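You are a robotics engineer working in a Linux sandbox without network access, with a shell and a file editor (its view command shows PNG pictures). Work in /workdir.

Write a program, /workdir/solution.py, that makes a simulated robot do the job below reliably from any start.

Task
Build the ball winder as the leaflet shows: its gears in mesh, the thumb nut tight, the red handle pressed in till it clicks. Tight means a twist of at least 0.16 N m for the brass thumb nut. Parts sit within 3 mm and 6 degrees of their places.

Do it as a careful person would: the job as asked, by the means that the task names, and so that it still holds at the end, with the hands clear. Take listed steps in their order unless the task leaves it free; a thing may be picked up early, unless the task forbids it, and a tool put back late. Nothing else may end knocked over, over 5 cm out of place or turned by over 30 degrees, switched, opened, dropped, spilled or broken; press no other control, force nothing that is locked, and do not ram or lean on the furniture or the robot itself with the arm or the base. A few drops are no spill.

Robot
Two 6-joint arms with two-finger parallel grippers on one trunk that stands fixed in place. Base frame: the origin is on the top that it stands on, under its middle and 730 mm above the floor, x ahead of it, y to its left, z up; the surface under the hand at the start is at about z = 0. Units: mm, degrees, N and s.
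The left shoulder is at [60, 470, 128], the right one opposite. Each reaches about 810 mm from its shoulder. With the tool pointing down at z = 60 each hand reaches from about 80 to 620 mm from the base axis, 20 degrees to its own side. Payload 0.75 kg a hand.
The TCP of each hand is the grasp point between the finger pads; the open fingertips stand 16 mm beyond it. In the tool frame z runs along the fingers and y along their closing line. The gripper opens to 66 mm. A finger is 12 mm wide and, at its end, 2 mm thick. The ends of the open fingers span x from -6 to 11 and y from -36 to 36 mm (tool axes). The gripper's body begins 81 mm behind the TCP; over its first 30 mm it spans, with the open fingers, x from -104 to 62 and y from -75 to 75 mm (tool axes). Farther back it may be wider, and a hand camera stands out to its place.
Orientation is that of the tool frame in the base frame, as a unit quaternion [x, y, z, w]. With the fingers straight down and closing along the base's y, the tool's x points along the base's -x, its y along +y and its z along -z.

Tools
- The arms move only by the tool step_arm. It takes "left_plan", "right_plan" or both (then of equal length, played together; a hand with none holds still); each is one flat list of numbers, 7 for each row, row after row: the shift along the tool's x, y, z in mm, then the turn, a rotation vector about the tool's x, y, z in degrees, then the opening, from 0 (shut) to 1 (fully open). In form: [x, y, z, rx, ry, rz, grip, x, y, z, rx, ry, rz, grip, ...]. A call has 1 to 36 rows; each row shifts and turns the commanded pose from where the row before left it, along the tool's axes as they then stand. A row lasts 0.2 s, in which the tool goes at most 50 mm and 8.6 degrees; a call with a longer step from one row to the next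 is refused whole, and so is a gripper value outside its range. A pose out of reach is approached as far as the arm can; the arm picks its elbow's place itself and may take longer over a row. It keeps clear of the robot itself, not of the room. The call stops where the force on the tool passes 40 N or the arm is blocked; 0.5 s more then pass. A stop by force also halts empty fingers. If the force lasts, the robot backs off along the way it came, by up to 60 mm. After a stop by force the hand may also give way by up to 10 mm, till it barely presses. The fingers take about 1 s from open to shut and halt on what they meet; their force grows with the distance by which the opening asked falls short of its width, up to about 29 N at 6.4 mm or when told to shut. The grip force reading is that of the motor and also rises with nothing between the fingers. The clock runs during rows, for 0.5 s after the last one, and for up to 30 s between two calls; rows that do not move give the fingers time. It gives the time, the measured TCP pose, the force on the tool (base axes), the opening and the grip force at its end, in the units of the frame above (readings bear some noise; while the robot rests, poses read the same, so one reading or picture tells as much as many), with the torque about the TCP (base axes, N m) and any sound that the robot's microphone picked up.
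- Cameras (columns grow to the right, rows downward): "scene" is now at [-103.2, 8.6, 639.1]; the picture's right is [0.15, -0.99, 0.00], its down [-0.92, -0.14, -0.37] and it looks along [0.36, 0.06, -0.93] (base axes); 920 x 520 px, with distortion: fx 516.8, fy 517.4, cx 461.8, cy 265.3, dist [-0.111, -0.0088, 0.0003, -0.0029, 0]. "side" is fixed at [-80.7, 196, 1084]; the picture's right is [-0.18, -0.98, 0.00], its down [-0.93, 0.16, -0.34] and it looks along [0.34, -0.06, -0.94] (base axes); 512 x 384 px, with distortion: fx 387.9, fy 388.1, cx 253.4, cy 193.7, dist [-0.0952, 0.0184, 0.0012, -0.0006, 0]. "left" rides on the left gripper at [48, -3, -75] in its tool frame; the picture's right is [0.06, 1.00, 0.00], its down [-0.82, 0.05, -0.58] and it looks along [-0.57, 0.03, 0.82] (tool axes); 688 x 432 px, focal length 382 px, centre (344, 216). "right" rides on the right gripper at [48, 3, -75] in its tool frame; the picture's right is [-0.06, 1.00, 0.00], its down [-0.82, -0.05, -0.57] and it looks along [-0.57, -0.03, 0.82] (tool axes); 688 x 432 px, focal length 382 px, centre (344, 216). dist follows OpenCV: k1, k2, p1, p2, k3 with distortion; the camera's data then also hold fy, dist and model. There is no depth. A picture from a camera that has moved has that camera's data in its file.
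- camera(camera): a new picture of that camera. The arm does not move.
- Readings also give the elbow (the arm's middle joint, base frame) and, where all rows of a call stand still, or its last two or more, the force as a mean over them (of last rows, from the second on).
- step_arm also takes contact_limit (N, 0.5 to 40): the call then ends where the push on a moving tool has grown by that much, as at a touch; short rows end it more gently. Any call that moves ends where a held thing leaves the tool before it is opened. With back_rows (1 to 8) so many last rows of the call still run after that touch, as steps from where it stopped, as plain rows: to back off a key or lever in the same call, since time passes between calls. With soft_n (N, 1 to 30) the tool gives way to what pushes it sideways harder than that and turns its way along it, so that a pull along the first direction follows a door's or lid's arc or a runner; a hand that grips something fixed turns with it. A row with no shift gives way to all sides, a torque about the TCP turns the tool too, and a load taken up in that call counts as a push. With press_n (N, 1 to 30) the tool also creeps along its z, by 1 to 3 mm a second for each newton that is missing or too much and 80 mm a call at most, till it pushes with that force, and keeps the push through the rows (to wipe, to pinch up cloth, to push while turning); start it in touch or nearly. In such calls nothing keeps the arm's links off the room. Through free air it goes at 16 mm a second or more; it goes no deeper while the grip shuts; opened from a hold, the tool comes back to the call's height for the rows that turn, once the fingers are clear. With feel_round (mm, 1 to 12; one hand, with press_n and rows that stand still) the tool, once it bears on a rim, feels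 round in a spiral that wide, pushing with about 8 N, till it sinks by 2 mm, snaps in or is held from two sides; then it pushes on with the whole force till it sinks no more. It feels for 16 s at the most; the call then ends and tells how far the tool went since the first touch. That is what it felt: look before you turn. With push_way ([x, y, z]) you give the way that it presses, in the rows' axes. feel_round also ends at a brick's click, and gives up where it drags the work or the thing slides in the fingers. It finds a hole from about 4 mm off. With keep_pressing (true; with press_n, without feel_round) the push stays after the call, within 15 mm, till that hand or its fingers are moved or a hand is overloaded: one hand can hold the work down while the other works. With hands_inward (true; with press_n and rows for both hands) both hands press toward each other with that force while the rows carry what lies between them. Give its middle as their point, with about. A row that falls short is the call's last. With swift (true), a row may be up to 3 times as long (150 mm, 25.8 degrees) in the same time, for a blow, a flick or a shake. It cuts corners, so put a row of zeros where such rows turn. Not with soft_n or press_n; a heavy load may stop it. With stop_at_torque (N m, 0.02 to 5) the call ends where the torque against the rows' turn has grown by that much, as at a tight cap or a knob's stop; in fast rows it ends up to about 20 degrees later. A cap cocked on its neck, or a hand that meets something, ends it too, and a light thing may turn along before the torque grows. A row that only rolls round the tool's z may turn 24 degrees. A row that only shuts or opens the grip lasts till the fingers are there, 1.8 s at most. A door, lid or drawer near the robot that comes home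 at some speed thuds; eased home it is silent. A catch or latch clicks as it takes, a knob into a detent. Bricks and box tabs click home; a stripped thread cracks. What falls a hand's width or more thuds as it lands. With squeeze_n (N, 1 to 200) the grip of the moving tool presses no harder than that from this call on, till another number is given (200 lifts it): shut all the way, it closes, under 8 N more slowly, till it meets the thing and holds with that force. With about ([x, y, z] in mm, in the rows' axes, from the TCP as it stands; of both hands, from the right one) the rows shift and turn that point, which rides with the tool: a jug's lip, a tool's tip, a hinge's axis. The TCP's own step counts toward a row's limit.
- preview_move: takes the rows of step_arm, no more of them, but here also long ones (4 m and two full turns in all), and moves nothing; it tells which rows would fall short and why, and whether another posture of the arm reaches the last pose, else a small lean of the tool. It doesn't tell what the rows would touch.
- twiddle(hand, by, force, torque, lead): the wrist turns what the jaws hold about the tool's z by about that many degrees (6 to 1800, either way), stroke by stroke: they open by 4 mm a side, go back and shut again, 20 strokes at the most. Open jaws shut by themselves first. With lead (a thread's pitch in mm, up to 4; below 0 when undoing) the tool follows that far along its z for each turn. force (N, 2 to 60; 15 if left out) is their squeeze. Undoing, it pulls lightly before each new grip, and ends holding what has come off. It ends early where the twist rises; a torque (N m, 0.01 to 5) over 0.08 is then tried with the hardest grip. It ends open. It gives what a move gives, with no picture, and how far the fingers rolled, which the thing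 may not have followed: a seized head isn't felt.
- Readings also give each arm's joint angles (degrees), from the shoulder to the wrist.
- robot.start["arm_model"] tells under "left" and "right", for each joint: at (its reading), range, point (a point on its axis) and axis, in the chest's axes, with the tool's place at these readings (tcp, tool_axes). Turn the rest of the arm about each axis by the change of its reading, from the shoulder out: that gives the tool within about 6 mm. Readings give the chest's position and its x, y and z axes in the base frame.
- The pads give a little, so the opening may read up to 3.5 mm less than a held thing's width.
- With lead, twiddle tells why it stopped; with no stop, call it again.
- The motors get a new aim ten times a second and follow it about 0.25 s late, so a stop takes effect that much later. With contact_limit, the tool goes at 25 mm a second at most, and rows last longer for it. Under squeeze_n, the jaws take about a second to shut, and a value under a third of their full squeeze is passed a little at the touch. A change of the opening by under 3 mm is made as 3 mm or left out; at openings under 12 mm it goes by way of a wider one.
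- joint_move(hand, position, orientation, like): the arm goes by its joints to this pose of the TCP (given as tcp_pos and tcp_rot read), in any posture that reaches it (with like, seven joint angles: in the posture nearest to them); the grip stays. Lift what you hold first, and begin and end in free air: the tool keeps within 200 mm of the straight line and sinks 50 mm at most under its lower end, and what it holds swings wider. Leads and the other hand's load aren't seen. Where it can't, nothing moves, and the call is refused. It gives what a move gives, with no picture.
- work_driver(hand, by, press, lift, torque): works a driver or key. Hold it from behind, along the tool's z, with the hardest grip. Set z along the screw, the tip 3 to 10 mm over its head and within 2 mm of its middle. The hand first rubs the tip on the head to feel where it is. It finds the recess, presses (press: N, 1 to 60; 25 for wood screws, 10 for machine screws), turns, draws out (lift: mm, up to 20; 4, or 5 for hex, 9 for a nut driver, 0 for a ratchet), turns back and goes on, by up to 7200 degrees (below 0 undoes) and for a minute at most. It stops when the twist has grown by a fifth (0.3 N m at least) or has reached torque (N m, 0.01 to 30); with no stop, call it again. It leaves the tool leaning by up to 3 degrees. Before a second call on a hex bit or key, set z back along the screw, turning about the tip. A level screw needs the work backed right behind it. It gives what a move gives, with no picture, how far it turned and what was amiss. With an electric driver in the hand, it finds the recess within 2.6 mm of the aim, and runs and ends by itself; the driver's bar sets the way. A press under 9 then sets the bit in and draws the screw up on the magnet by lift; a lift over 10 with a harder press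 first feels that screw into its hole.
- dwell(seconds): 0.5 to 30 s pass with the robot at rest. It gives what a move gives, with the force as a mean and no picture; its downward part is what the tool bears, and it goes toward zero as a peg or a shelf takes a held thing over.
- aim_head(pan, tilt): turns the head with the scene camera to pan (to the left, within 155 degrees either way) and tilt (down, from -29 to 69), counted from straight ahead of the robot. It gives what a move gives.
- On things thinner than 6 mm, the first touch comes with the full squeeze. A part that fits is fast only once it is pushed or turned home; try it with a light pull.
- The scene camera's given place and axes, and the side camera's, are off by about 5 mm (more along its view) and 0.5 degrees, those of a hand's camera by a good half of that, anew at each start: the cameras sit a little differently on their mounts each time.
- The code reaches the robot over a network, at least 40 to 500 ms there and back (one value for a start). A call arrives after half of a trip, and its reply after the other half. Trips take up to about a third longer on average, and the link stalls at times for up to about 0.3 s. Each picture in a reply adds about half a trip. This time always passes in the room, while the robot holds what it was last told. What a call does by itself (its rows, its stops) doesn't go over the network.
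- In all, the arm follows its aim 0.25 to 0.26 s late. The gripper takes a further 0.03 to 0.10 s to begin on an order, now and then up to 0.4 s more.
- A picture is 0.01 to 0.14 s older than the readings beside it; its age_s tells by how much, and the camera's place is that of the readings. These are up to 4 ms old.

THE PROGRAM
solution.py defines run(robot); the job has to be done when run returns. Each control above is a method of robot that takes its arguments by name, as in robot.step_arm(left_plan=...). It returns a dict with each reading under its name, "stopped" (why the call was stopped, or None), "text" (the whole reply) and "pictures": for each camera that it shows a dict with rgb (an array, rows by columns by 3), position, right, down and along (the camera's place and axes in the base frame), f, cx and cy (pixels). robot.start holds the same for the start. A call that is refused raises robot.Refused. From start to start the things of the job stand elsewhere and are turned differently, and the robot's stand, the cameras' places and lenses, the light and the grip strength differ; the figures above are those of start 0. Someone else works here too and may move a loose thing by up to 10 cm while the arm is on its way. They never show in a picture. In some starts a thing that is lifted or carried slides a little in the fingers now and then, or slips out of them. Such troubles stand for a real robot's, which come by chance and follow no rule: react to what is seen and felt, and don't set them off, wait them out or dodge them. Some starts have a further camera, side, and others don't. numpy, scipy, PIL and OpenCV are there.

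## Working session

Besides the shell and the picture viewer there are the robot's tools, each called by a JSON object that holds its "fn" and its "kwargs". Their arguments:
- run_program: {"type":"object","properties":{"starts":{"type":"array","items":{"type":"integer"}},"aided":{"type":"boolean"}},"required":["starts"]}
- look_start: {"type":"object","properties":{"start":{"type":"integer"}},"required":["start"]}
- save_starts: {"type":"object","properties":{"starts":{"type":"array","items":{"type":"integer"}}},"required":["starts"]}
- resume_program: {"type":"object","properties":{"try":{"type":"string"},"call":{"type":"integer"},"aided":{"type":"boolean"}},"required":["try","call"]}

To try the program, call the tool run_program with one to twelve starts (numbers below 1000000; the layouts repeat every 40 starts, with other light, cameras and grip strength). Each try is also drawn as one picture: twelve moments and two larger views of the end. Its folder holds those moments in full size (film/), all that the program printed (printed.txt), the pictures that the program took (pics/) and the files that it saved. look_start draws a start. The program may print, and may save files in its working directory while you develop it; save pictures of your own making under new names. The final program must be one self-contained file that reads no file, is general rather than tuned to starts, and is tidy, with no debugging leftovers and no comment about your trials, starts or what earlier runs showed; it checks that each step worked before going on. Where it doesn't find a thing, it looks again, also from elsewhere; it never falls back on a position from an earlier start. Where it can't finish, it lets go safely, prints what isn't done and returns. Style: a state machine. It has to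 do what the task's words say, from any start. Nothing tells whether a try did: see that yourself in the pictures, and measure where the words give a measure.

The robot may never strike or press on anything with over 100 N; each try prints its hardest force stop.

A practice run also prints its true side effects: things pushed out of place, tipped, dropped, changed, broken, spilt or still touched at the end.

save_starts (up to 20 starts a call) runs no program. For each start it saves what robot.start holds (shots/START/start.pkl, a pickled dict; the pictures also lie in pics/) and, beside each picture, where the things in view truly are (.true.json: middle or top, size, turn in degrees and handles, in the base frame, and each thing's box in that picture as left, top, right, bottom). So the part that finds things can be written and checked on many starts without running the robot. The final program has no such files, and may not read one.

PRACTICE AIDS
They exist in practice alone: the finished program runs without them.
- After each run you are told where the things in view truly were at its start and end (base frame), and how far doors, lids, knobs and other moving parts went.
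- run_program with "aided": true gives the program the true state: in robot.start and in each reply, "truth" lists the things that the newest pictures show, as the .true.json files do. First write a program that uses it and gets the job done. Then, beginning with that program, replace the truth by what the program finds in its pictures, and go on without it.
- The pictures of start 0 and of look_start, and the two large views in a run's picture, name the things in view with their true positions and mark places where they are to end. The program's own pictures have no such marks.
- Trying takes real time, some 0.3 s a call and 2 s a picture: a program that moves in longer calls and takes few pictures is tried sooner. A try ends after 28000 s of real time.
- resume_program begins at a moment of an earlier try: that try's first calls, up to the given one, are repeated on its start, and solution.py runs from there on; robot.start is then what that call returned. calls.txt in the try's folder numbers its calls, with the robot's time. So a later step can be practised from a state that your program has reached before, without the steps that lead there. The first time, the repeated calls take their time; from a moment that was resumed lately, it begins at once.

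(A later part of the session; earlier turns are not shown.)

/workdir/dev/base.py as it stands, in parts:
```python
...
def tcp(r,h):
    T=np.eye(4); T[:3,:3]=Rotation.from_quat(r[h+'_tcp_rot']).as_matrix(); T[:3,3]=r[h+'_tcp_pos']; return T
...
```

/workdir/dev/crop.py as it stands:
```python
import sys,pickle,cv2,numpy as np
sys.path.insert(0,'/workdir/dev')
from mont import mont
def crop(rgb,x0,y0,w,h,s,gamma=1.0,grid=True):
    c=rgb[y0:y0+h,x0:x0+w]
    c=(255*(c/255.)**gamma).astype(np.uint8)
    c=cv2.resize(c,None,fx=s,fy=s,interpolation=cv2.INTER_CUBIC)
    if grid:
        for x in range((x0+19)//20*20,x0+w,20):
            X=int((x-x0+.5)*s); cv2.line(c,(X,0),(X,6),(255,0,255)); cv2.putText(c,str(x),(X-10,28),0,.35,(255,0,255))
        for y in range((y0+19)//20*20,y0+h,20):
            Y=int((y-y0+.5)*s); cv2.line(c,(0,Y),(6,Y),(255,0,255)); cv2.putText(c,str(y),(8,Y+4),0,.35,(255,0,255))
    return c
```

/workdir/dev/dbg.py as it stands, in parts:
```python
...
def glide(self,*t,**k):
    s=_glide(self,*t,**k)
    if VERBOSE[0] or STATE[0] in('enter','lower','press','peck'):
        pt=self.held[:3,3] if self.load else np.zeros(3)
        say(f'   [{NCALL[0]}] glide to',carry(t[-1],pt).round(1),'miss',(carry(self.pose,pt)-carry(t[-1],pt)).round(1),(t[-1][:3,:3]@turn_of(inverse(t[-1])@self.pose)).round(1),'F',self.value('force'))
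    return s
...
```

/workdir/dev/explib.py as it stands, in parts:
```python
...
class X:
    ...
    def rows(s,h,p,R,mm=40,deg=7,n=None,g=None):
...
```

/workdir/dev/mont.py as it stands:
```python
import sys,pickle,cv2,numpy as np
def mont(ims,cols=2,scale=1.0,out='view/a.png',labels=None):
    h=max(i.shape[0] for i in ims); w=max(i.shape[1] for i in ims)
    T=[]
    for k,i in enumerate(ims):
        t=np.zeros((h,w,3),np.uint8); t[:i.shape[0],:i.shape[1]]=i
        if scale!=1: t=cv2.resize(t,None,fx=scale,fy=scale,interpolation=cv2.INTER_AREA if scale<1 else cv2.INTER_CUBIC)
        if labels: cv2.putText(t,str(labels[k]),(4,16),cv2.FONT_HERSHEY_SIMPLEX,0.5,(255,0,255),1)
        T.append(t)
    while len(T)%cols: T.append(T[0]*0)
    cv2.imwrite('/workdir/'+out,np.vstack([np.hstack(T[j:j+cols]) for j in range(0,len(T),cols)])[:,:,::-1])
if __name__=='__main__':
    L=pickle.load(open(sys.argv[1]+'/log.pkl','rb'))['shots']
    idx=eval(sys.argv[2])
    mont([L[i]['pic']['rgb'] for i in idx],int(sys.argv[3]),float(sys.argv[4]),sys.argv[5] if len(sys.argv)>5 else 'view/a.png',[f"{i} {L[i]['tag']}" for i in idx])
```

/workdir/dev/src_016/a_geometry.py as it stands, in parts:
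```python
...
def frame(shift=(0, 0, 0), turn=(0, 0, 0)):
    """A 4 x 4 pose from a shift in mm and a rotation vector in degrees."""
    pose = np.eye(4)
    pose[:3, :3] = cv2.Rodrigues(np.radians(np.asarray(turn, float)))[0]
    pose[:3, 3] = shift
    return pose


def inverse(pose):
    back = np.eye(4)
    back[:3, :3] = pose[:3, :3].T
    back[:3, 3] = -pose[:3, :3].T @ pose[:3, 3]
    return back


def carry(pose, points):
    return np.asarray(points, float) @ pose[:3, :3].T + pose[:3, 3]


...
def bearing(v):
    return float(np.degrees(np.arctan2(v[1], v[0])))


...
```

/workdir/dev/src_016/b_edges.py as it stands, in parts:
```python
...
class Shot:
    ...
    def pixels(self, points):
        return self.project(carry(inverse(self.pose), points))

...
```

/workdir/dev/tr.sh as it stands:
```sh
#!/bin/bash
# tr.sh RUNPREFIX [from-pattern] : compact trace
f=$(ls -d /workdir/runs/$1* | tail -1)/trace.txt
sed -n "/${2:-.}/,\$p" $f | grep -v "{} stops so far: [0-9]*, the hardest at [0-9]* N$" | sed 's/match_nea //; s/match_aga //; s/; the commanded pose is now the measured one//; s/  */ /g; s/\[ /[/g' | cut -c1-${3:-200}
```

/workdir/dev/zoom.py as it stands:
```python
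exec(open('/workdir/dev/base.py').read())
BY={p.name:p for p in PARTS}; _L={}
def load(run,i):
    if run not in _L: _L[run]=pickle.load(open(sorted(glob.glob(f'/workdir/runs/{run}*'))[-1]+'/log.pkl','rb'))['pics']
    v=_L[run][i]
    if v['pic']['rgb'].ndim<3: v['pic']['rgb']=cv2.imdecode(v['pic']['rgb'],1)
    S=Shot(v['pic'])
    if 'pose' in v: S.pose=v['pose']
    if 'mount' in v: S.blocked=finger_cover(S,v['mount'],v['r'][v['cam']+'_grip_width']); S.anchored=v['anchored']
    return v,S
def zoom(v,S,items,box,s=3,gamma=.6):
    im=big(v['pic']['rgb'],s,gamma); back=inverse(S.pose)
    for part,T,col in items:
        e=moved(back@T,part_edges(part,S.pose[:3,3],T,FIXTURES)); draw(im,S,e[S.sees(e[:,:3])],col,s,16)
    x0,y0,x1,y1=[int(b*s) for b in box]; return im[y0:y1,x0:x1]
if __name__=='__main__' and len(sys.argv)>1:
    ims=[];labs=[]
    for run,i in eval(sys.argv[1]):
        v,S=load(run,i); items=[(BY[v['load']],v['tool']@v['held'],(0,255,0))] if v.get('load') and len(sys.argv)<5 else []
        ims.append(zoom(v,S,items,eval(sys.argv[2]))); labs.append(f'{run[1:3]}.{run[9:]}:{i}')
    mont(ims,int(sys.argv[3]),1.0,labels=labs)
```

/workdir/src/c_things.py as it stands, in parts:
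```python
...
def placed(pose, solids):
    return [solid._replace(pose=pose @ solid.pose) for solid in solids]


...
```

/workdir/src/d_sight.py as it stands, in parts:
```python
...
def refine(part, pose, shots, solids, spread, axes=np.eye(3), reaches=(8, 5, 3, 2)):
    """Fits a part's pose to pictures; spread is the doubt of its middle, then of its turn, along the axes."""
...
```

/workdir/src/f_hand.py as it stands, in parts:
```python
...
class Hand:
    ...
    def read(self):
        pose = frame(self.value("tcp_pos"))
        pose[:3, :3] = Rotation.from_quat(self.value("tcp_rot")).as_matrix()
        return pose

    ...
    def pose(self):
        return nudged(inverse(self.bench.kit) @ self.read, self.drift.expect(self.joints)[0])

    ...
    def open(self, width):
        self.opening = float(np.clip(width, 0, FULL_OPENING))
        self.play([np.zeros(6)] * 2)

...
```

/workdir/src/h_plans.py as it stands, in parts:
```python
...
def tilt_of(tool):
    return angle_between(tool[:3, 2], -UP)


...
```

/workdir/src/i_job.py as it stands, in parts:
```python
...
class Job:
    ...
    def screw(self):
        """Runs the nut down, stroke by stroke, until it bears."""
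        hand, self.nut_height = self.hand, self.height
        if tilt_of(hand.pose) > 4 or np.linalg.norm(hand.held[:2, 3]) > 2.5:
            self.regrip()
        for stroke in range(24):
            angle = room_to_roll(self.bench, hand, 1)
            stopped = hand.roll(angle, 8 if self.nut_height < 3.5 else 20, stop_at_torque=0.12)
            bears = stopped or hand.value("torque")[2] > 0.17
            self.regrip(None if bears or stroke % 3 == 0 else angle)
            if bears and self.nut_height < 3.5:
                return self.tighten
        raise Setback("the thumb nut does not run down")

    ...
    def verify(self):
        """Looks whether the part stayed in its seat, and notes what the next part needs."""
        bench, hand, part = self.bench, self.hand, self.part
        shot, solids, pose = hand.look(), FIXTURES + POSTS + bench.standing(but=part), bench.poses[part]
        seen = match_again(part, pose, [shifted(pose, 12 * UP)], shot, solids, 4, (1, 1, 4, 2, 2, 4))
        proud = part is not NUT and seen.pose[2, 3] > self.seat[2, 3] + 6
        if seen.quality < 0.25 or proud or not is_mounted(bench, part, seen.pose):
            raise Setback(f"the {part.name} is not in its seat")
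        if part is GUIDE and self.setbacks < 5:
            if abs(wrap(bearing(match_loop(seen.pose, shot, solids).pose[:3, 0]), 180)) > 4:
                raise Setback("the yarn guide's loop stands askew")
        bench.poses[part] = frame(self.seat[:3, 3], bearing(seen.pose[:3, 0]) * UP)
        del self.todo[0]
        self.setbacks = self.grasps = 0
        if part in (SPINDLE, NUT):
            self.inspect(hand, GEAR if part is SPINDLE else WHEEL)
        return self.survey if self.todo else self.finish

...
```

```bash
cd /workdir; for r in 016_start1 016_start2 016_start3 016_start4 017_start2 017_start6 017_start10; do echo "# $r"; dev/tr.sh $r "== enter.*thumb" 130 | sed '/== tighten/q' | grep "glide\|thumb nut q\|push\|stopped" | sed 's/thumb nut //; s/tilt.*//; s/.*stopped in row.*/STOP/; s/glide to//' | tr '\n' ' ' | cut -c1-600; echo; done
```

```text
# 016_start1
 [139]  [0. -74.6 76. ] miss [0.5 0.2 2.7] [0.1 -0.2 -0.2] F [1.2, 7.1, 5.8]  q0.95 [0.2 -74.6 78.7]   q0.75 [0.8 -75.4 77.2]   q0.66 [0.4 -75. 74.7]   q0.67 [0.4 -74.8 72.9]   q0.65 [1.5 -74.8 72.2]  STOP  q0.71 [-0.9 -75.4 71.4]  

# 016_start2
 [126]  [0. -74.6 76. ] miss [0.2 0.6 1.2] [-0.5 -0.2 0.3] F [0.9, -5.0, 5.9]  q0.71 [0.3 -74.2 77.1]   q0.75 [-0.7 -75.4 77.2]   q0.66 [-1.7 -74.2 76.7]   q0.69 [0.6 -74.7 74.9]   q0.57 [-0. -74.6 72.8]  STOP  q0.69 [-0.7 -74.2 71.7]  

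# 016_start3
 [130]  [0. -74.6 76. ] miss [0.1 -0.1 0.5] [0.2 -0.1 0.1] F [0.7, 2.9, 3.8]  q0.77 [0.2 -74.6 76.6]   q0.78 [0.2 -74.7 75.9]   q0.63 [-0.1 -74.8 74.5]   q0.59 [0.1 -74.6 72.1]   q0.66 [-0.3 -75.4 71.4]  STOP  q0.60 [-0.4 -74.9 70.2]  

# 016_start4
 [213]  [0. -74.6 76. ] miss [-0.1 -0. -1.1] [-0.2 0.2 -0.1] F [-0.8, -0.7, 6.3]  q0.73 [0. -74.8 75.3]   q0.75 [-0.5 -74. 75.5]   q0.75 [-1.3 -73.6 73.7]   q0.63 [-0.6 -72.8 73. ]  STOP  q0.67 [-2.2 -75.1 71.5]  

# 017_start2
 [172]  [-0. -74.6 76. ] miss [0.4 -0.1 -1. ] [-0.1 -0. -0.1] F [0.1, -6.8, 6.4]  q0.61 [0.2 -74.6 75.3]   q0.56 [0. -74.7 74.8]   q0.62 [1.3 -74.8 75. ]   q0.61 [-0.1 -74.7 72.3]  STOP  q0.68 [-0.7 -74.9 71.3]  

# 017_start6
 [151]  [0. -74.6 76. ] miss [0.1 0.2 0.5] [0.3 -0. -0.3] F [0.3, 3.5, 5.2]  q0.90 [0.8 -73.9 75.2]   q0.66 [-0.2 -74.7 76.5]   q0.78 [-1.6 -75.4 75.4]   q0.63 [-0. -74.6 74. ]   q0.75 [0.3 -74.5 72.7]  STOP  q0.76 [0.1 -74.5 72. ]  

# 017_start10
 [163]  [0. -74.6 76. ] miss [0.1 0.4 0.1] [0.2 -0.4 -0. ] F [1.3, 5.7, 8.0]  q0.80 [0.1 -74.3 76.1]   q0.62 [0.1 -74.9 75.9]   q0.54 [-0. -74.8 74. ]   q0.54 [-0. -74.7 72.6]  STOP  q0.90 [1.1 -73.8 70.6]  
```

```bash
cd /workdir; for r in 017_start2 017_start3 017_start6 017_start10; do echo "# $r"; dev/tr.sh $r "== approach.*yarn" 130 | grep "pic\|yarn guide q" | sed 's/yarn guide //; s/d=.*//; s/\[.*\] tilt/tilt/' | tr '\n' ' ' | sed 's/\[[0-9]*\] pic/\npic/g' | grep match_loo; done; cat > /tmp/t.py <<'EOF'
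import sys; sys.argv=['x']
exec(open('/workdir/dev/zoom.py').read())
ims=[];labs=[]
for run,i in [('017_start10',93),('017_start10',97),('017_start10',100),('017_start10',102)]:
    v,S=load(run,i); T=v['fits'][-1][1]; u,w=S.pixels(carry(T,(0,0,88))); box=(u-50,max(w-55,0),u+50,max(w-55,0)+110)
    ims+= [zoom(v,S,[],box,4),zoom(v,S,[(GUIDE,T,(0,255,0))],box,4)]; labs+=[str(i)]*2
mont(ims,4,1.0,labels=labs)
EOF
python /tmp/t.py
```

```text
# 017_start2
pic 76 l   q0.76 tilt 0.2 yaw -0.5  match_loo q0.77 tilt 0.1 yaw -0.6  
pic 80 l   q0.78 tilt 0.2 yaw 1.0  match_loo q0.78 tilt 0.3 yaw 1.4 
# 017_start3
pic 81 l   q0.52 tilt 0.4 yaw -0.7  find_part q0.66 tilt 0.5 yaw -2.2  match_loo q0.58 tilt 0.6 yaw -2.7  
pic 85 l   q0.62 tilt 0.4 yaw 0.2  match_loo q0.63 tilt 0.6 yaw -0.1 
# 017_start6
pic 77 l   q0.62 tilt 0.5 yaw -0.3  match_loo q0.68 tilt 0.4 yaw -1.3  
pic 81 l   q0.56 tilt 1.4 yaw -1.8  match_loo q0.70 tilt 0.5 yaw -9.7  
pic 84 l   q0.69 tilt 0.9 yaw 3.7  match_loo q0.70 tilt 0.8 yaw 3.6  
pic 86 l   q0.59 tilt 1.1 yaw 1.3  match_loo q0.64 tilt 1.6 yaw 1.8 
# 017_start10
pic 93 l   q0.62 tilt 0.3 yaw 0.1  match_loo q0.63 tilt 0.1 yaw -0.1  
pic 97 l   q0.69 tilt 0.3 yaw 0.3  match_loo q0.69 tilt 0.4 yaw -6.7  
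pic 100 l   q0.51 tilt 0.8 yaw -3.8  find_part q0.90 tilt 0.2 yaw -1.8  match_loo q0.78 tilt 0.2 yaw -1.2  
pic 102 l   q0.67 tilt 0.2 yaw 2.7  match_loo q0.72 tilt 0.4 yaw 3.3 
```

View /workdir/view/a.png

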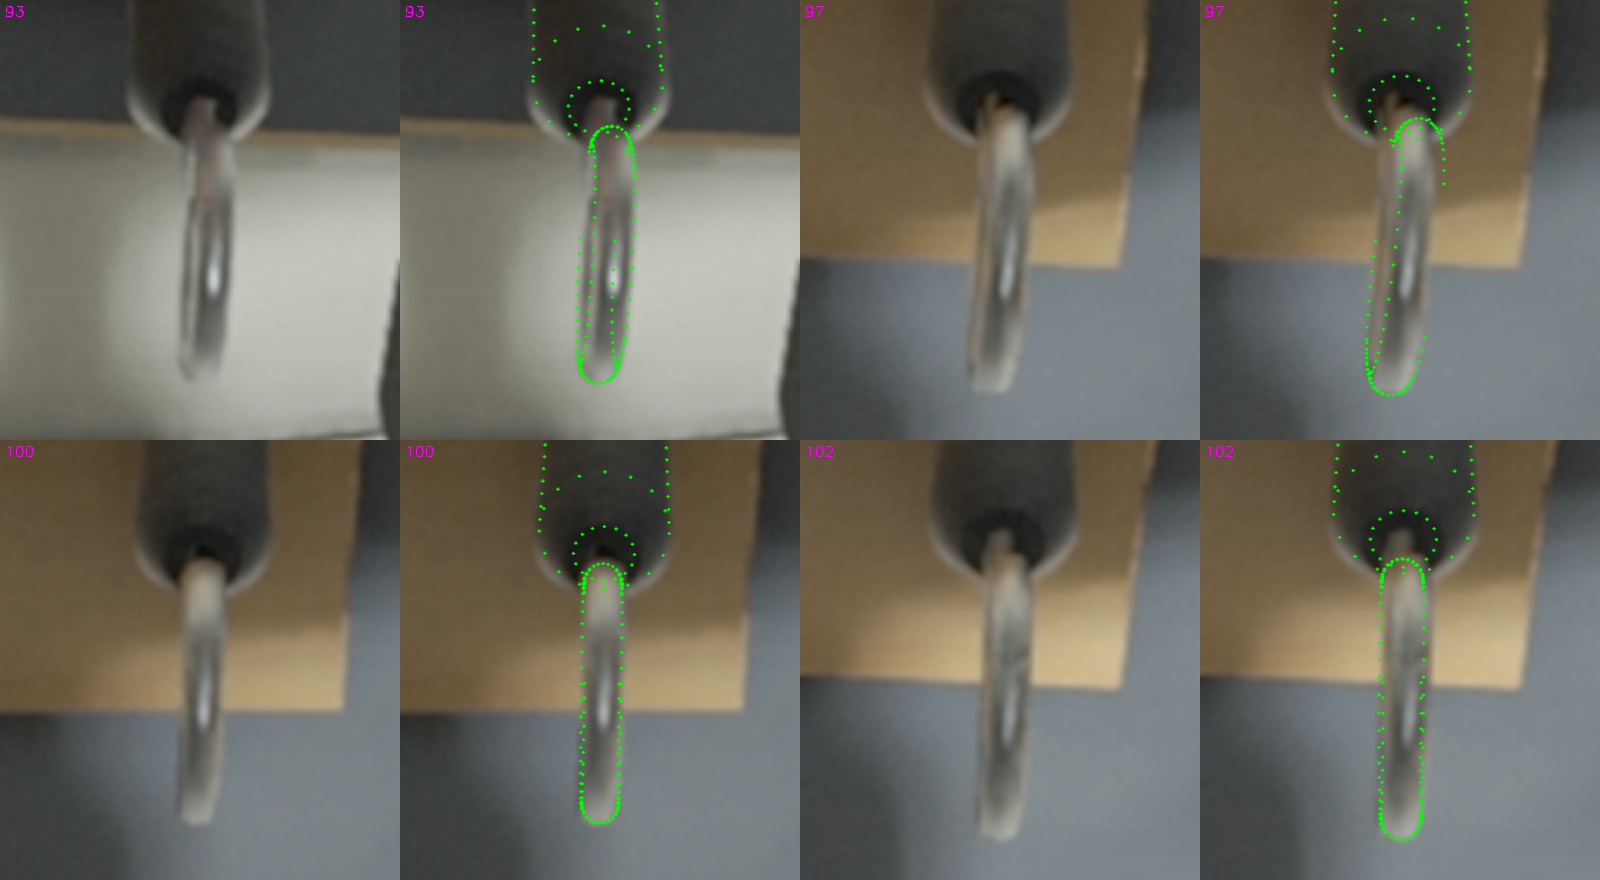

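```bash
cd /workdir; cat > /tmp/t.py <<'EOF'
import sys; sys.argv=['x']
exec(open('/workdir/dev/zoom.py').read())
load('016_start3',0); n=len(_L['016_start3'])-1
for run,i in [('017_start10',93),('017_start10',97),('017_start10',100),('017_start10',102),('017_start6',77),('017_start6',81),('017_start6',84),('017_start6',86),('017_start3',81),('017_start3',85),('017_start2',80),('016_start3',n)]:
    v,S=load(run,i); T=v['fits'][0][1]; T=frame(T[:3,3])
    sol=FIXTURES+[s for n_,P in v['poses'].items() if n_!='yarn guide' for s in placed(P,BY[n_].solids)]
    T=refine(GUIDE.body,T,[S],sol,(2,2,3,1,1,0.1)).pose
    fits=[refine(GUIDE,T@frame(turn=a*UP),[S],sol,(0.7,)*5+(3,),T[:3,:3],(4,3,2)) for a in range(-24,25,6)]
    print(run,i,' '.join(f'{bearing(f.pose[:3,0]):.0f}:{f.quality:.2f}' for f in fits))
EOF
python /tmp/t.py
```

```text
017_start10 93 -25:0.52 -19:0.45 -9:0.50 -6:0.50 0:0.49 3:0.55 13:0.50 16:0.47 24:0.43
017_start10 97 -23:0.47 -18:0.48 -7:0.56 -6:0.69 0:0.65 1:0.65 12:0.49 19:0.48 25:0.45
017_start10 100 -25:0.43 -19:0.40 -6:0.51 -5:0.56 -5:0.58 3:0.35 12:0.33 18:0.33 23:0.38
017_start10 102 -24:0.53 -17:0.50 -11:0.56 -4:0.67 3:0.67 3:0.72 4:0.73 18:0.49 24:0.46
017_start6 77 -25:0.43 -18:0.47 -2:0.69 -1:0.66 -1:0.65 6:0.58 6:0.55 19:0.52 20:0.50
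017_start6 81 -24:0.50 -11:0.65 -11:0.64 -7:0.69 4:0.58 4:0.59 8:0.52 17:0.46 25:0.44
017_start6 84 -21:0.52 -12:0.63 -11:0.63 -9:0.65 3:0.67 4:0.68 13:0.49 18:0.53 26:0.45
017_start6 86 -23:0.52 -18:0.54 -14:0.54 -2:0.61 1:0.57 7:0.66 7:0.62 19:0.47 25:0.50
017_start3 81 -23:0.50 -18:0.41 -9:0.43 -3:0.65 -1:0.63 4:0.51 12:0.50 16:0.43 22:0.39
017_start3 85 -28:0.53 -17:0.45 -9:0.47 -0:0.68 0:0.64 0:0.63 7:0.45 17:0.43 24:0.44
017_start2 80 -25:0.54 -20:0.45 -10:0.52 1:0.77 1:0.77 1:0.77 7:0.60 17:0.46 26:0.51
016_start3 83 -19:0.48 -17:0.50 -15:0.53 0:0.46 5:0.55 6:0.61 15:0.56 18:0.70 22:0.52
```

```bash
cd /workdir; dev/tr.sh 017_start10 "== approach .229" 150 | sed '/== sight/q' | grep -v "settle\|yarn guide q"; python dev/show.py 017_start10 "[60,62,64,66,72,79,80,81,82,83,84,90]" 3 0.8
```

```text
== approach [229] t=439.9 real=566 handle left
 [231] pic 59 l d=0.8/0.2 at [161.6 -16.6 65.6] w 31.9
 handle q0.51 [173.5 5.5 4.2] tilt 74.4 yaw -5.1
 find_part handle q0.63 [173.4 6.9 7. ] tilt 86.7 yaw -3.7
 [233] pic 60 l d=0.4/0.2 at [180.9 -22.9 38.5] w 31.9
 handle q0.67 [173.2 5.8 5.7] tilt 86.0 yaw -3.4
== choose [234] t=455.2 real=579 handle left
== approach [234] t=455.2 real=581 handle left
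 [236] pic 61 l d=0.1/0.1 at [173.2 -15.9 72.5] w 23.1
 handle q0.79 [173.6 5. 1.8] tilt 83.0 yaw -4.0
 [238] pic 62 l d=0.2/0.1 at [170.8 -30.4 37.5] w 31.9
 handle q0.66 [173.5 5.8 3.8] tilt 84.3 yaw -3.9
== take [238] t=461.6 real=588 handle left
 [243 t=469.3] step_arm {} stops so far: 1, the hardest at 47 N / stopped in row 2 (left hand): the force on the tool passed its limit at 47 N (the re
 SETBACK the fingers missed the handle
== recover [244] t=470.9 real=599 handle left
== survey [246] t=473.9 real=601 handle left
 [248] pic 63 overview True [-0.2 0.6 -0.1]
 find_part handle q0.91 [170.5 6.3 11. ] tilt 81.2 yaw -7.0
== search [248] t=479.1 real=605 handle left
 [250] pic 64 r d=0.4/0.2 at [165.1 -32.9 128.4] w 66.0
 find_part handle q0.72 [174. 6.7 5.1] tilt 87.8 yaw -4.5
== choose [250] t=486.8 real=610 handle left
== approach [251] t=495.5 real=616 handle left
 [253] pic 65 l d=0.5/0.1 at [157.5 -30.8 69.1] w 31.9
 handle q0.74 [173.9 5.2 5.5] tilt 85.4 yaw -4.1
 [256] pic 66 l d=0.0/0.0 at [171.6 -14.2 40.3] w 23.1
 handle q0.70 [173.7 6.1 6.3] tilt 86.4 yaw -4.1
== take [256] t=504.9 real=626 handle left
 [262 t=514.0] step_arm {} stops so far: 2, the hardest at 47 N / stopped in row 2 (left hand): the force on the tool passed its limit at 40 N (the re
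 [264 t=516.9] step_arm {} stops so far: 2, the hardest at 47 N / stopped in row 3 (left hand): the held thing left the tool
 SETBACK the handle slipped out
== recover [264] t=516.9 real=642 handle left
== survey [266] t=519.8 real=644 handle left
 [268] pic 67 overview True [-0.3 0.7 -0.1]
 find_part handle q0.91 [170.7 6.7 11. ] tilt 81.3 yaw -7.1
== search [268] t=525.0 real=648 handle left
 [270] pic 68 r d=0.3/0.0 at [155.3 -35.7 125.3] w 66.0
 find_part handle q0.83 [174.6 7.6 3.9] tilt 89.6 yaw -3.1
== choose [270] t=529.7 real=651 handle left
== approach [271] t=535.7 real=656 handle left
 [273] pic 69 l d=0.7/0.3 at [155.5 5.7 63.7] w 23.1
 handle q0.70 [174. 7.2 6.4] tilt 86.4 yaw -3.6
 [277] pic 70 l d=0.1/0.0 at [173. -13.9 41.8] w 23.1
 handle q0.72 [174.2 5.9 6.4] tilt 86.5 yaw -4.3
== take [277] t=547.5 real=667 handle left
 [283 t=556.4] step_arm {} stops so far: 3, the hardest at 47 N / stopped in row 2 (left hand): the force on the tool passed its limit at 44 N (the re
 SETBACK the fingers missed the handle
== recover [284] t=557.8 real=680 handle left
== survey [286] t=560.8 real=682 handle left
 [288] pic 71 overview True [-0.3 0.7 -0.2]
 find_part handle q0.87 [166.8 7.3 12.7] tilt 80.1 yaw -5.2
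== search [288] t=566.0 real=686 handle left
 [290] pic 72 r d=0.4/0.1 at [168.1 -33.6 125. ] w 66.0
 find_part handle q0.80 [171.3 7.2 5. ] tilt 88.0 yaw -2.0
== choose [290] t=573.4 real=692 handle left
== approach [291] t=582.6 real=698 handle left
 [293] pic 73 l d=0.2/0.1 at [150.2 -31.3 68.1] w 31.9
 handle q0.69 [171.4 6. 5. ] tilt 87.8 yaw -1.3
 [296] pic 74 l d=0.1/0.0 at [171.6 -22.6 40.6] w 31.9
 handle q0.63 [171.5 6. 5.4] tilt 85.7 yaw -1.8
== take [296] t=591.9 real=708 handle left
 [301 t=599.6] step_arm {} stops so far: 4, the hardest at 47 N / stopped in row 2 (left hand): the force on the tool passed its limit at 40 N (the re
 SETBACK the fingers missed the handle
== recover [302] t=601.1 real=719 handle left
== survey [304] t=604.1 real=721 handle left
 [306] pic 75 overview True [-0.3 0.7 -0.2]
 find_part handle q0.93 [171.7 7.6 10.8] tilt 80.3 yaw -3.4
== search [306] t=609.2 real=725 handle left
 [308] pic 76 r d=0.2/0.1 at [157.9 -32. 128.7] w 66.0
 find_part handle q0.84 [175.1 7.6 4.3] tilt 90.5 yaw 1.7
== choose [308] t=613.9 real=729 handle left
== approach [309] t=619.8 real=733 handle left
 [311] pic 77 l d=0.1/0.1 at [158.8 -29.5 64.8] w 23.1
 handle q0.62 [175.5 5.4 2.1] tilt 82.5 yaw 0.3
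 [313] pic 78 l d=0.3/0.1 at [173.8 -22.8 38.2] w 23.1
 handle q0.61 [174.9 5.8 4. ] tilt 84.9 yaw 0.9
== take [313] t=628.7 real=742 handle left
 [317 t=635.5] step_arm {} stops so far: 5, the hardest at 47 N / stopped in row 3 (left hand): the force on the tool passed its limit at 40 N (the re
 [320] pic 79 l d=0.0/0.0 at [173.8 -26.9 54. ] w 10.8
 handle q0.82 [172.5 8.1 32.6] tilt 86.8 yaw 2.1
== route [320] t=638.5 real=754 handle left
== hand_over [320] t=638.5 real=754 handle left
 [322] pic 80 l d=0.6/0.3 at [72. 22.1 191. ] w 10.8
 handle q0.82 [64.4 32.5 152.3] tilt 45.3 yaw 17.2
 [326] pic 81 r d=0.4/0.2 at [87.5 -41.7 230.3] w 44.0
 handle q0.88 [63.5 30.8 152.7] tilt 45.2 yaw 17.2
 [328] pic 82 r d=0.3/0.0 at [83.3 -25.7 214.3] w 44.0
 handle q0.84 [63.7 31.4 152.3] tilt 45.2 yaw 17.1
 [337] pic 83 r d=0.3/0.2 at [82.6 -10.4 198.9] w 17.4
 handle q0.82 [63.5 32.5 152.8] tilt 45.6 yaw 16.9
== route [337] t=666.6 real=783 handle right
== sight [337] t=666.6 real=783 handle right
```

View /workdir/view/a.png

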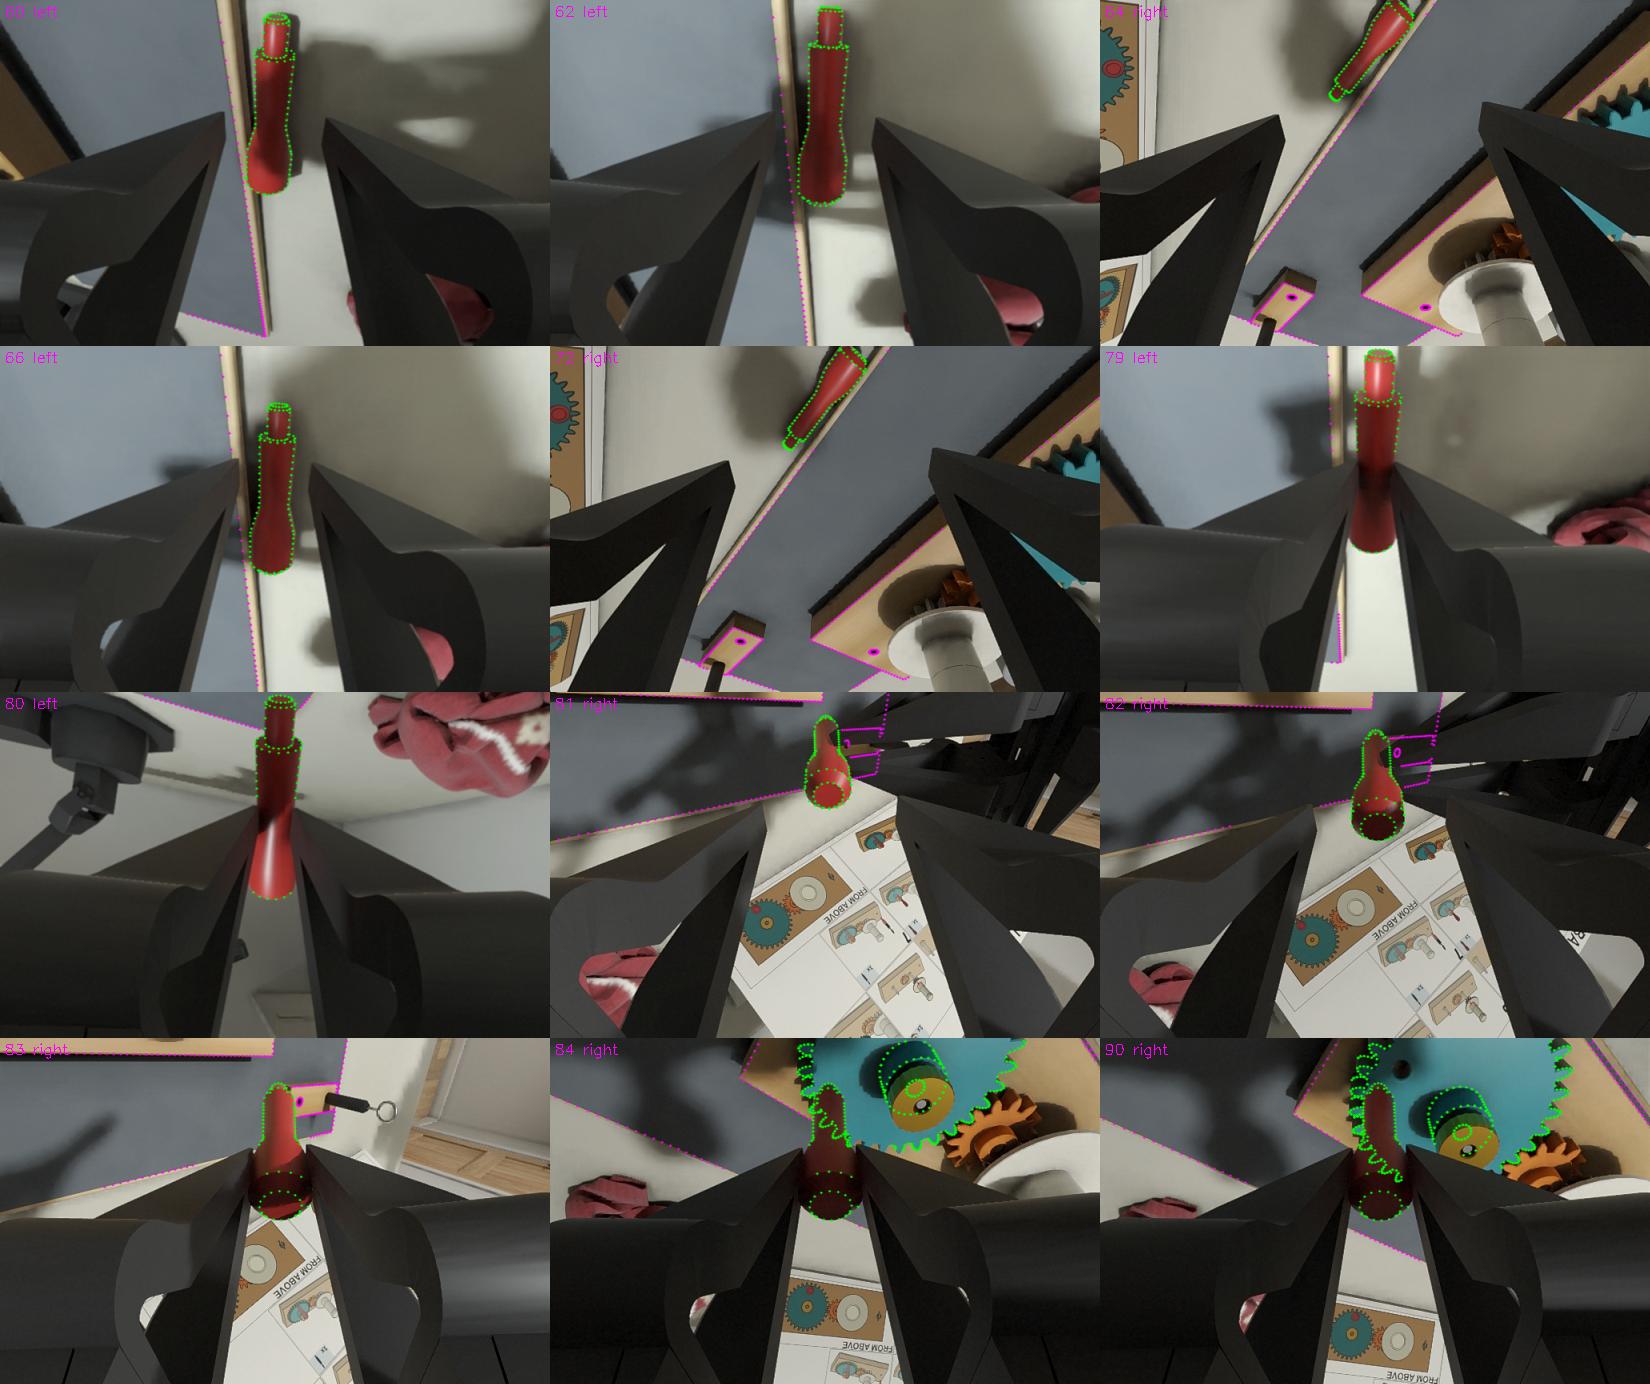

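```bash
cd /workdir; cat > dev/calls.py <<'EOF'
exec(open('/workdir/dev/base.py').read())
run=sorted(glob.glob(f'/workdir/runs/{sys.argv[1]}*'))[-1]; D=pickle.load(open(run+'/log.pkl','rb'))
for name,k,r,n in D['log']:
    if any(a<=n<=b for a,b in eval(sys.argv[2])) and name=='step_arm':
        side='left' if 'left_plan' in k else 'right'; rows=np.reshape(k[side+'_plan'],(-1,7))
        P=[p for p in D['pics'] if p['call']<n and p['cam']==side and 'tool' in p][-1]
        T=P['tool']@inverse(tcp(P['r'],side))@tcp(r,side); w=r[side+'_grip_width']
        print(n,side[0],len(rows),'sum',rows[:,:3].sum(0).round(1),'tcp',T[:3,3].round(1),'tilt %.0f'%tilt_of(T),'tips',carry(T,[(3,w/2,16),(3,-w/2,16)]).round(1).tolist(),'w',w,'F',r[side+'_force'],(r['stopped'] or '')[:20])
EOF
python dev/calls.py 017_start10 "[(239,244),(257,264),(278,284),(297,302),(314,319)]"
```

```text
239 l 3 sum [  7.9   0.2 -23.3] tcp [170.1 -20.3  39.3] tilt 0 tips [[186.2, -18.4, 23.3], [154.3, -16.1, 23.4]] w 31.9 F [13.0, -25.7, -0.2] 
240 l 4 sum [ 5.   2.  47.4] tcp [172.1 -21.1  26.5] tilt 0 tips [[188.5, -19.1, 10.5], [156.0, -17.1, 10.6]] w 32.6 F [-12.3, 23.0, 8.3] 
241 l 2 sum [-0.4 -1.   9.5] tcp [172.4 -21.6  26.4] tilt 0 tips [[189.3, -19.9, 10.4], [156.0, -17.4, 10.4]] w 33.4 F [2.7, -3.7, 26.4] 
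242 l 2 sum [ 0.9 -0.   9.3] tcp [172.6 -21.4  26.5] tilt 0 tips [[189.7, -19.7, 10.5], [155.9, -17.2, 10.4]] w 33.9 F [2.3, -0.8, 33.6] 
243 l 2 sum [ 0.7 -0.3  9.3] tcp [171.9 -21.3  26.8] tilt 0 tips [[188.1, -19.6, 10.8], [156.1, -17.2, 10.8]] w 32.1 F [-1.6, 1.0, 3.1] stopped in row 2 (le
244 l 2 sum [0. 0. 0.] tcp [172.6 -22.5  31.1] tilt 1 tips [[172.9, -19.7, 15.1], [172.9, -19.7, 15.1]] w 0.0 F [-2.1, 3.9, 1.2] 
257 l 2 sum [0.1 0.3 0.7] tcp [172.4 -15.2  39.6] tilt 0 tips [[184.2, -13.1, 23.6], [161.2, -11.3, 23.6]] w 23.1 F [-12.2, 22.7, -1.5] 
258 l 4 sum [ 3.2 -0.9 26. ] tcp [173.6 -14.4  26.5] tilt 0 tips [[185.5, -12.4, 10.5], [162.1, -10.6, 10.5]] w 23.5 F [6.6, -11.3, 18.3] 
259 l 2 sum [ 0.8 -1.4  8.9] tcp [173.7 -14.5  26.4] tilt 0 tips [[185.8, -12.5, 10.4], [162.1, -10.7, 10.3]] w 23.8 F [3.1, -4.3, 23.0] 
260 l 2 sum [ 1.4 -0.6  8.6] tcp [173.8 -14.5  26.3] tilt 1 tips [[186.2, -12.5, 10.3], [162.0, -10.8, 10.2]] w 24.2 F [4.9, -6.3, 29.5] 
261 l 2 sum [ 0.8 -1.8  8.5] tcp [173.6 -14.6  26.3] tilt 1 tips [[185.9, -12.7, 10.3], [162.0, -10.9, 10.1]] w 24.0 F [4.9, -6.8, 36.7] 
262 l 2 sum [-0.2  0.8  4.4] tcp [173.6 -14.4  26.8] tilt 1 tips [[185.5, -12.4, 10.8], [162.3, -10.7, 10.7]] w 23.3 F [9.0, -16.8, 7.6] stopped in row 2 (le
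263 l 2 sum [0. 0. 0.] tcp [173.1 -14.7  26.8] tilt 1 tips [[178.4, -12.3, 10.8], [168.6, -11.5, 10.8]] w 9.9 F [1.8, -3.3, 3.8] 
264 l 4 sum [ -3.8  -0.  -43.2] tcp [171.  -14.4  43.4] tilt 0 tips [[171.3, -11.4, 27.4], [171.3, -11.4, 27.4]] w 0.0 F [-4.0, 9.4, -2.0] stopped in row 3 (le
278 l 2 sum [ 2.6 -3.4 22.7] tcp [171.9 -14.6  41.4] tilt 0 tips [[183.7, -12.5, 25.5], [160.6, -10.7, 25.4]] w 23.1 F [-10.1, 19.5, -1.4] 
279 l 4 sum [ 4.2  2.  30.1] tcp [173.4 -15.3  26.6] tilt 1 tips [[185.3, -13.4, 10.6], [161.9, -11.6, 10.6]] w 23.5 F [-2.8, 5.3, 12.7] 
280 l 2 sum [ 2.  -0.1  9. ] tcp [173.5 -15.4  26.5] tilt 1 tips [[185.6, -13.5, 10.5], [161.8, -11.7, 10.5]] w 23.8 F [-0.7, 0.5, 19.7] 
281 l 2 sum [ 1.8 -0.8  8.8] tcp [173.6 -15.4  26.4] tilt 1 tips [[186.0, -13.5, 10.5], [161.9, -11.7, 10.3]] w 24.2 F [4.1, -8.1, 30.0] 
282 l 2 sum [0.9 1.5 4.7] tcp [173.5 -15.5  26.3] tilt 1 tips [[185.7, -13.5, 10.4], [161.8, -11.7, 10.2]] w 24.0 F [-13.1, 24.0, 24.0] 
283 l 2 sum [ 4.1 -0.8 12.3] tcp [173.6 -15.3  26.8] tilt 1 tips [[185.4, -13.4, 10.8], [162.2, -11.6, 10.8]] w 23.3 F [0.1, 0.2, 5.1] stopped in row 2 (le
284 l 2 sum [0. 0. 0.] tcp [172.6 -16.4  31.1] tilt 1 tips [[172.8, -13.8, 15.1], [172.8, -13.8, 15.1]] w 0.0 F [-3.9, 8.1, 1.6] 
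297 l 2 sum [ 7.7 -2.2 -5. ] tcp [170.8 -14.6  39.7] tilt 0 tips [[186.7, -12.0, 23.6], [154.8, -11.1, 23.8]] w 31.9 F [13.4, -25.5, 0.5] 
298 l 4 sum [ 6.  -0.9 47. ] tcp [171.9 -13.1  26.9] tilt 0 tips [[188.4, -10.7, 11.0], [155.8, -9.6, 10.8]] w 32.6 F [6.5, -9.0, 18.8] 
299 l 2 sum [-4.2  0.5  5.4] tcp [172.2 -13.3  26.9] tilt 0 tips [[189.0, -10.9, 11.0], [155.8, -9.8, 10.8]] w 33.2 F [-14.6, 31.5, 16.0] 
300 l 2 sum [ 0.2 -0.2  9.5] tcp [172.4 -13.8  26.8] tilt 1 tips [[189.2, -11.5, 10.8], [155.8, -10.4, 10.8]] w 33.4 F [-4.5, 12.1, 26.8] 
301 l 2 sum [1.3 0.6 9.4] tcp [172.  -13.8  27.2] tilt 0 tips [[188.1, -11.5, 11.2], [156.0, -10.4, 11.2]] w 32.1 F [1.0, -2.1, 3.9] stopped in row 2 (le
302 l 2 sum [0. 0. 0.] tcp [172.4 -15.2  31.4] tilt 1 tips [[172.6, -12.4, 15.4], [172.6, -12.4, 15.4]] w 0.0 F [1.0, -3.5, 4.1] 
314 l 2 sum [-0.2  0.6 -1. ] tcp [176.1 -22.2  38.7] tilt 12 tips [[187.7, -22.3, 22.5], [164.6, -22.7, 22.4]] w 23.1 F [11.2, -19.4, -1.6] 
315 l 4 sum [ 7.4 -1.5 42.8] tcp [173.9 -26.8  27.5] tilt 12 tips [[185.5, -27.1, 11.2], [162.2, -27.4, 11.2]] w 23.3 F [-10.9, 22.6, 10.7] 
316 l 3 sum [ 6.9  3.5 11.6] tcp [174.4 -26.8  27.4] tilt 13 tips [[186.5, -27.2, 11.1], [162.1, -27.5, 11.2]] w 24.4 F [-8.4, 18.4, 21.6] 
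317 l 3 sum [-0.6  1.4  7.4] tcp [174.1 -27.4  27.8] tilt 12 tips [[185.7, -27.7, 11.5], [162.6, -28.1, 11.5]] w 23.1 F [-3.0, 4.9, 0.3] stopped in row 3 (le
318 l 2 sum [0. 0. 0.] tcp [174.3 -27.5  27.6] tilt 13 tips [[179.8, -27.9, 11.3], [169.0, -28.1, 11.3]] w 10.8 F [7.3, -12.0, 4.7] 
319 l 4 sum [-12.5  -0.5 -41.7] tcp [172.5 -27.5  53.7] tilt 12 tips [[177.9, -27.8, 37.4], [167.1, -27.9, 37.4]] w 10.8 F [-2.6, 2.3, -5.3] 
```

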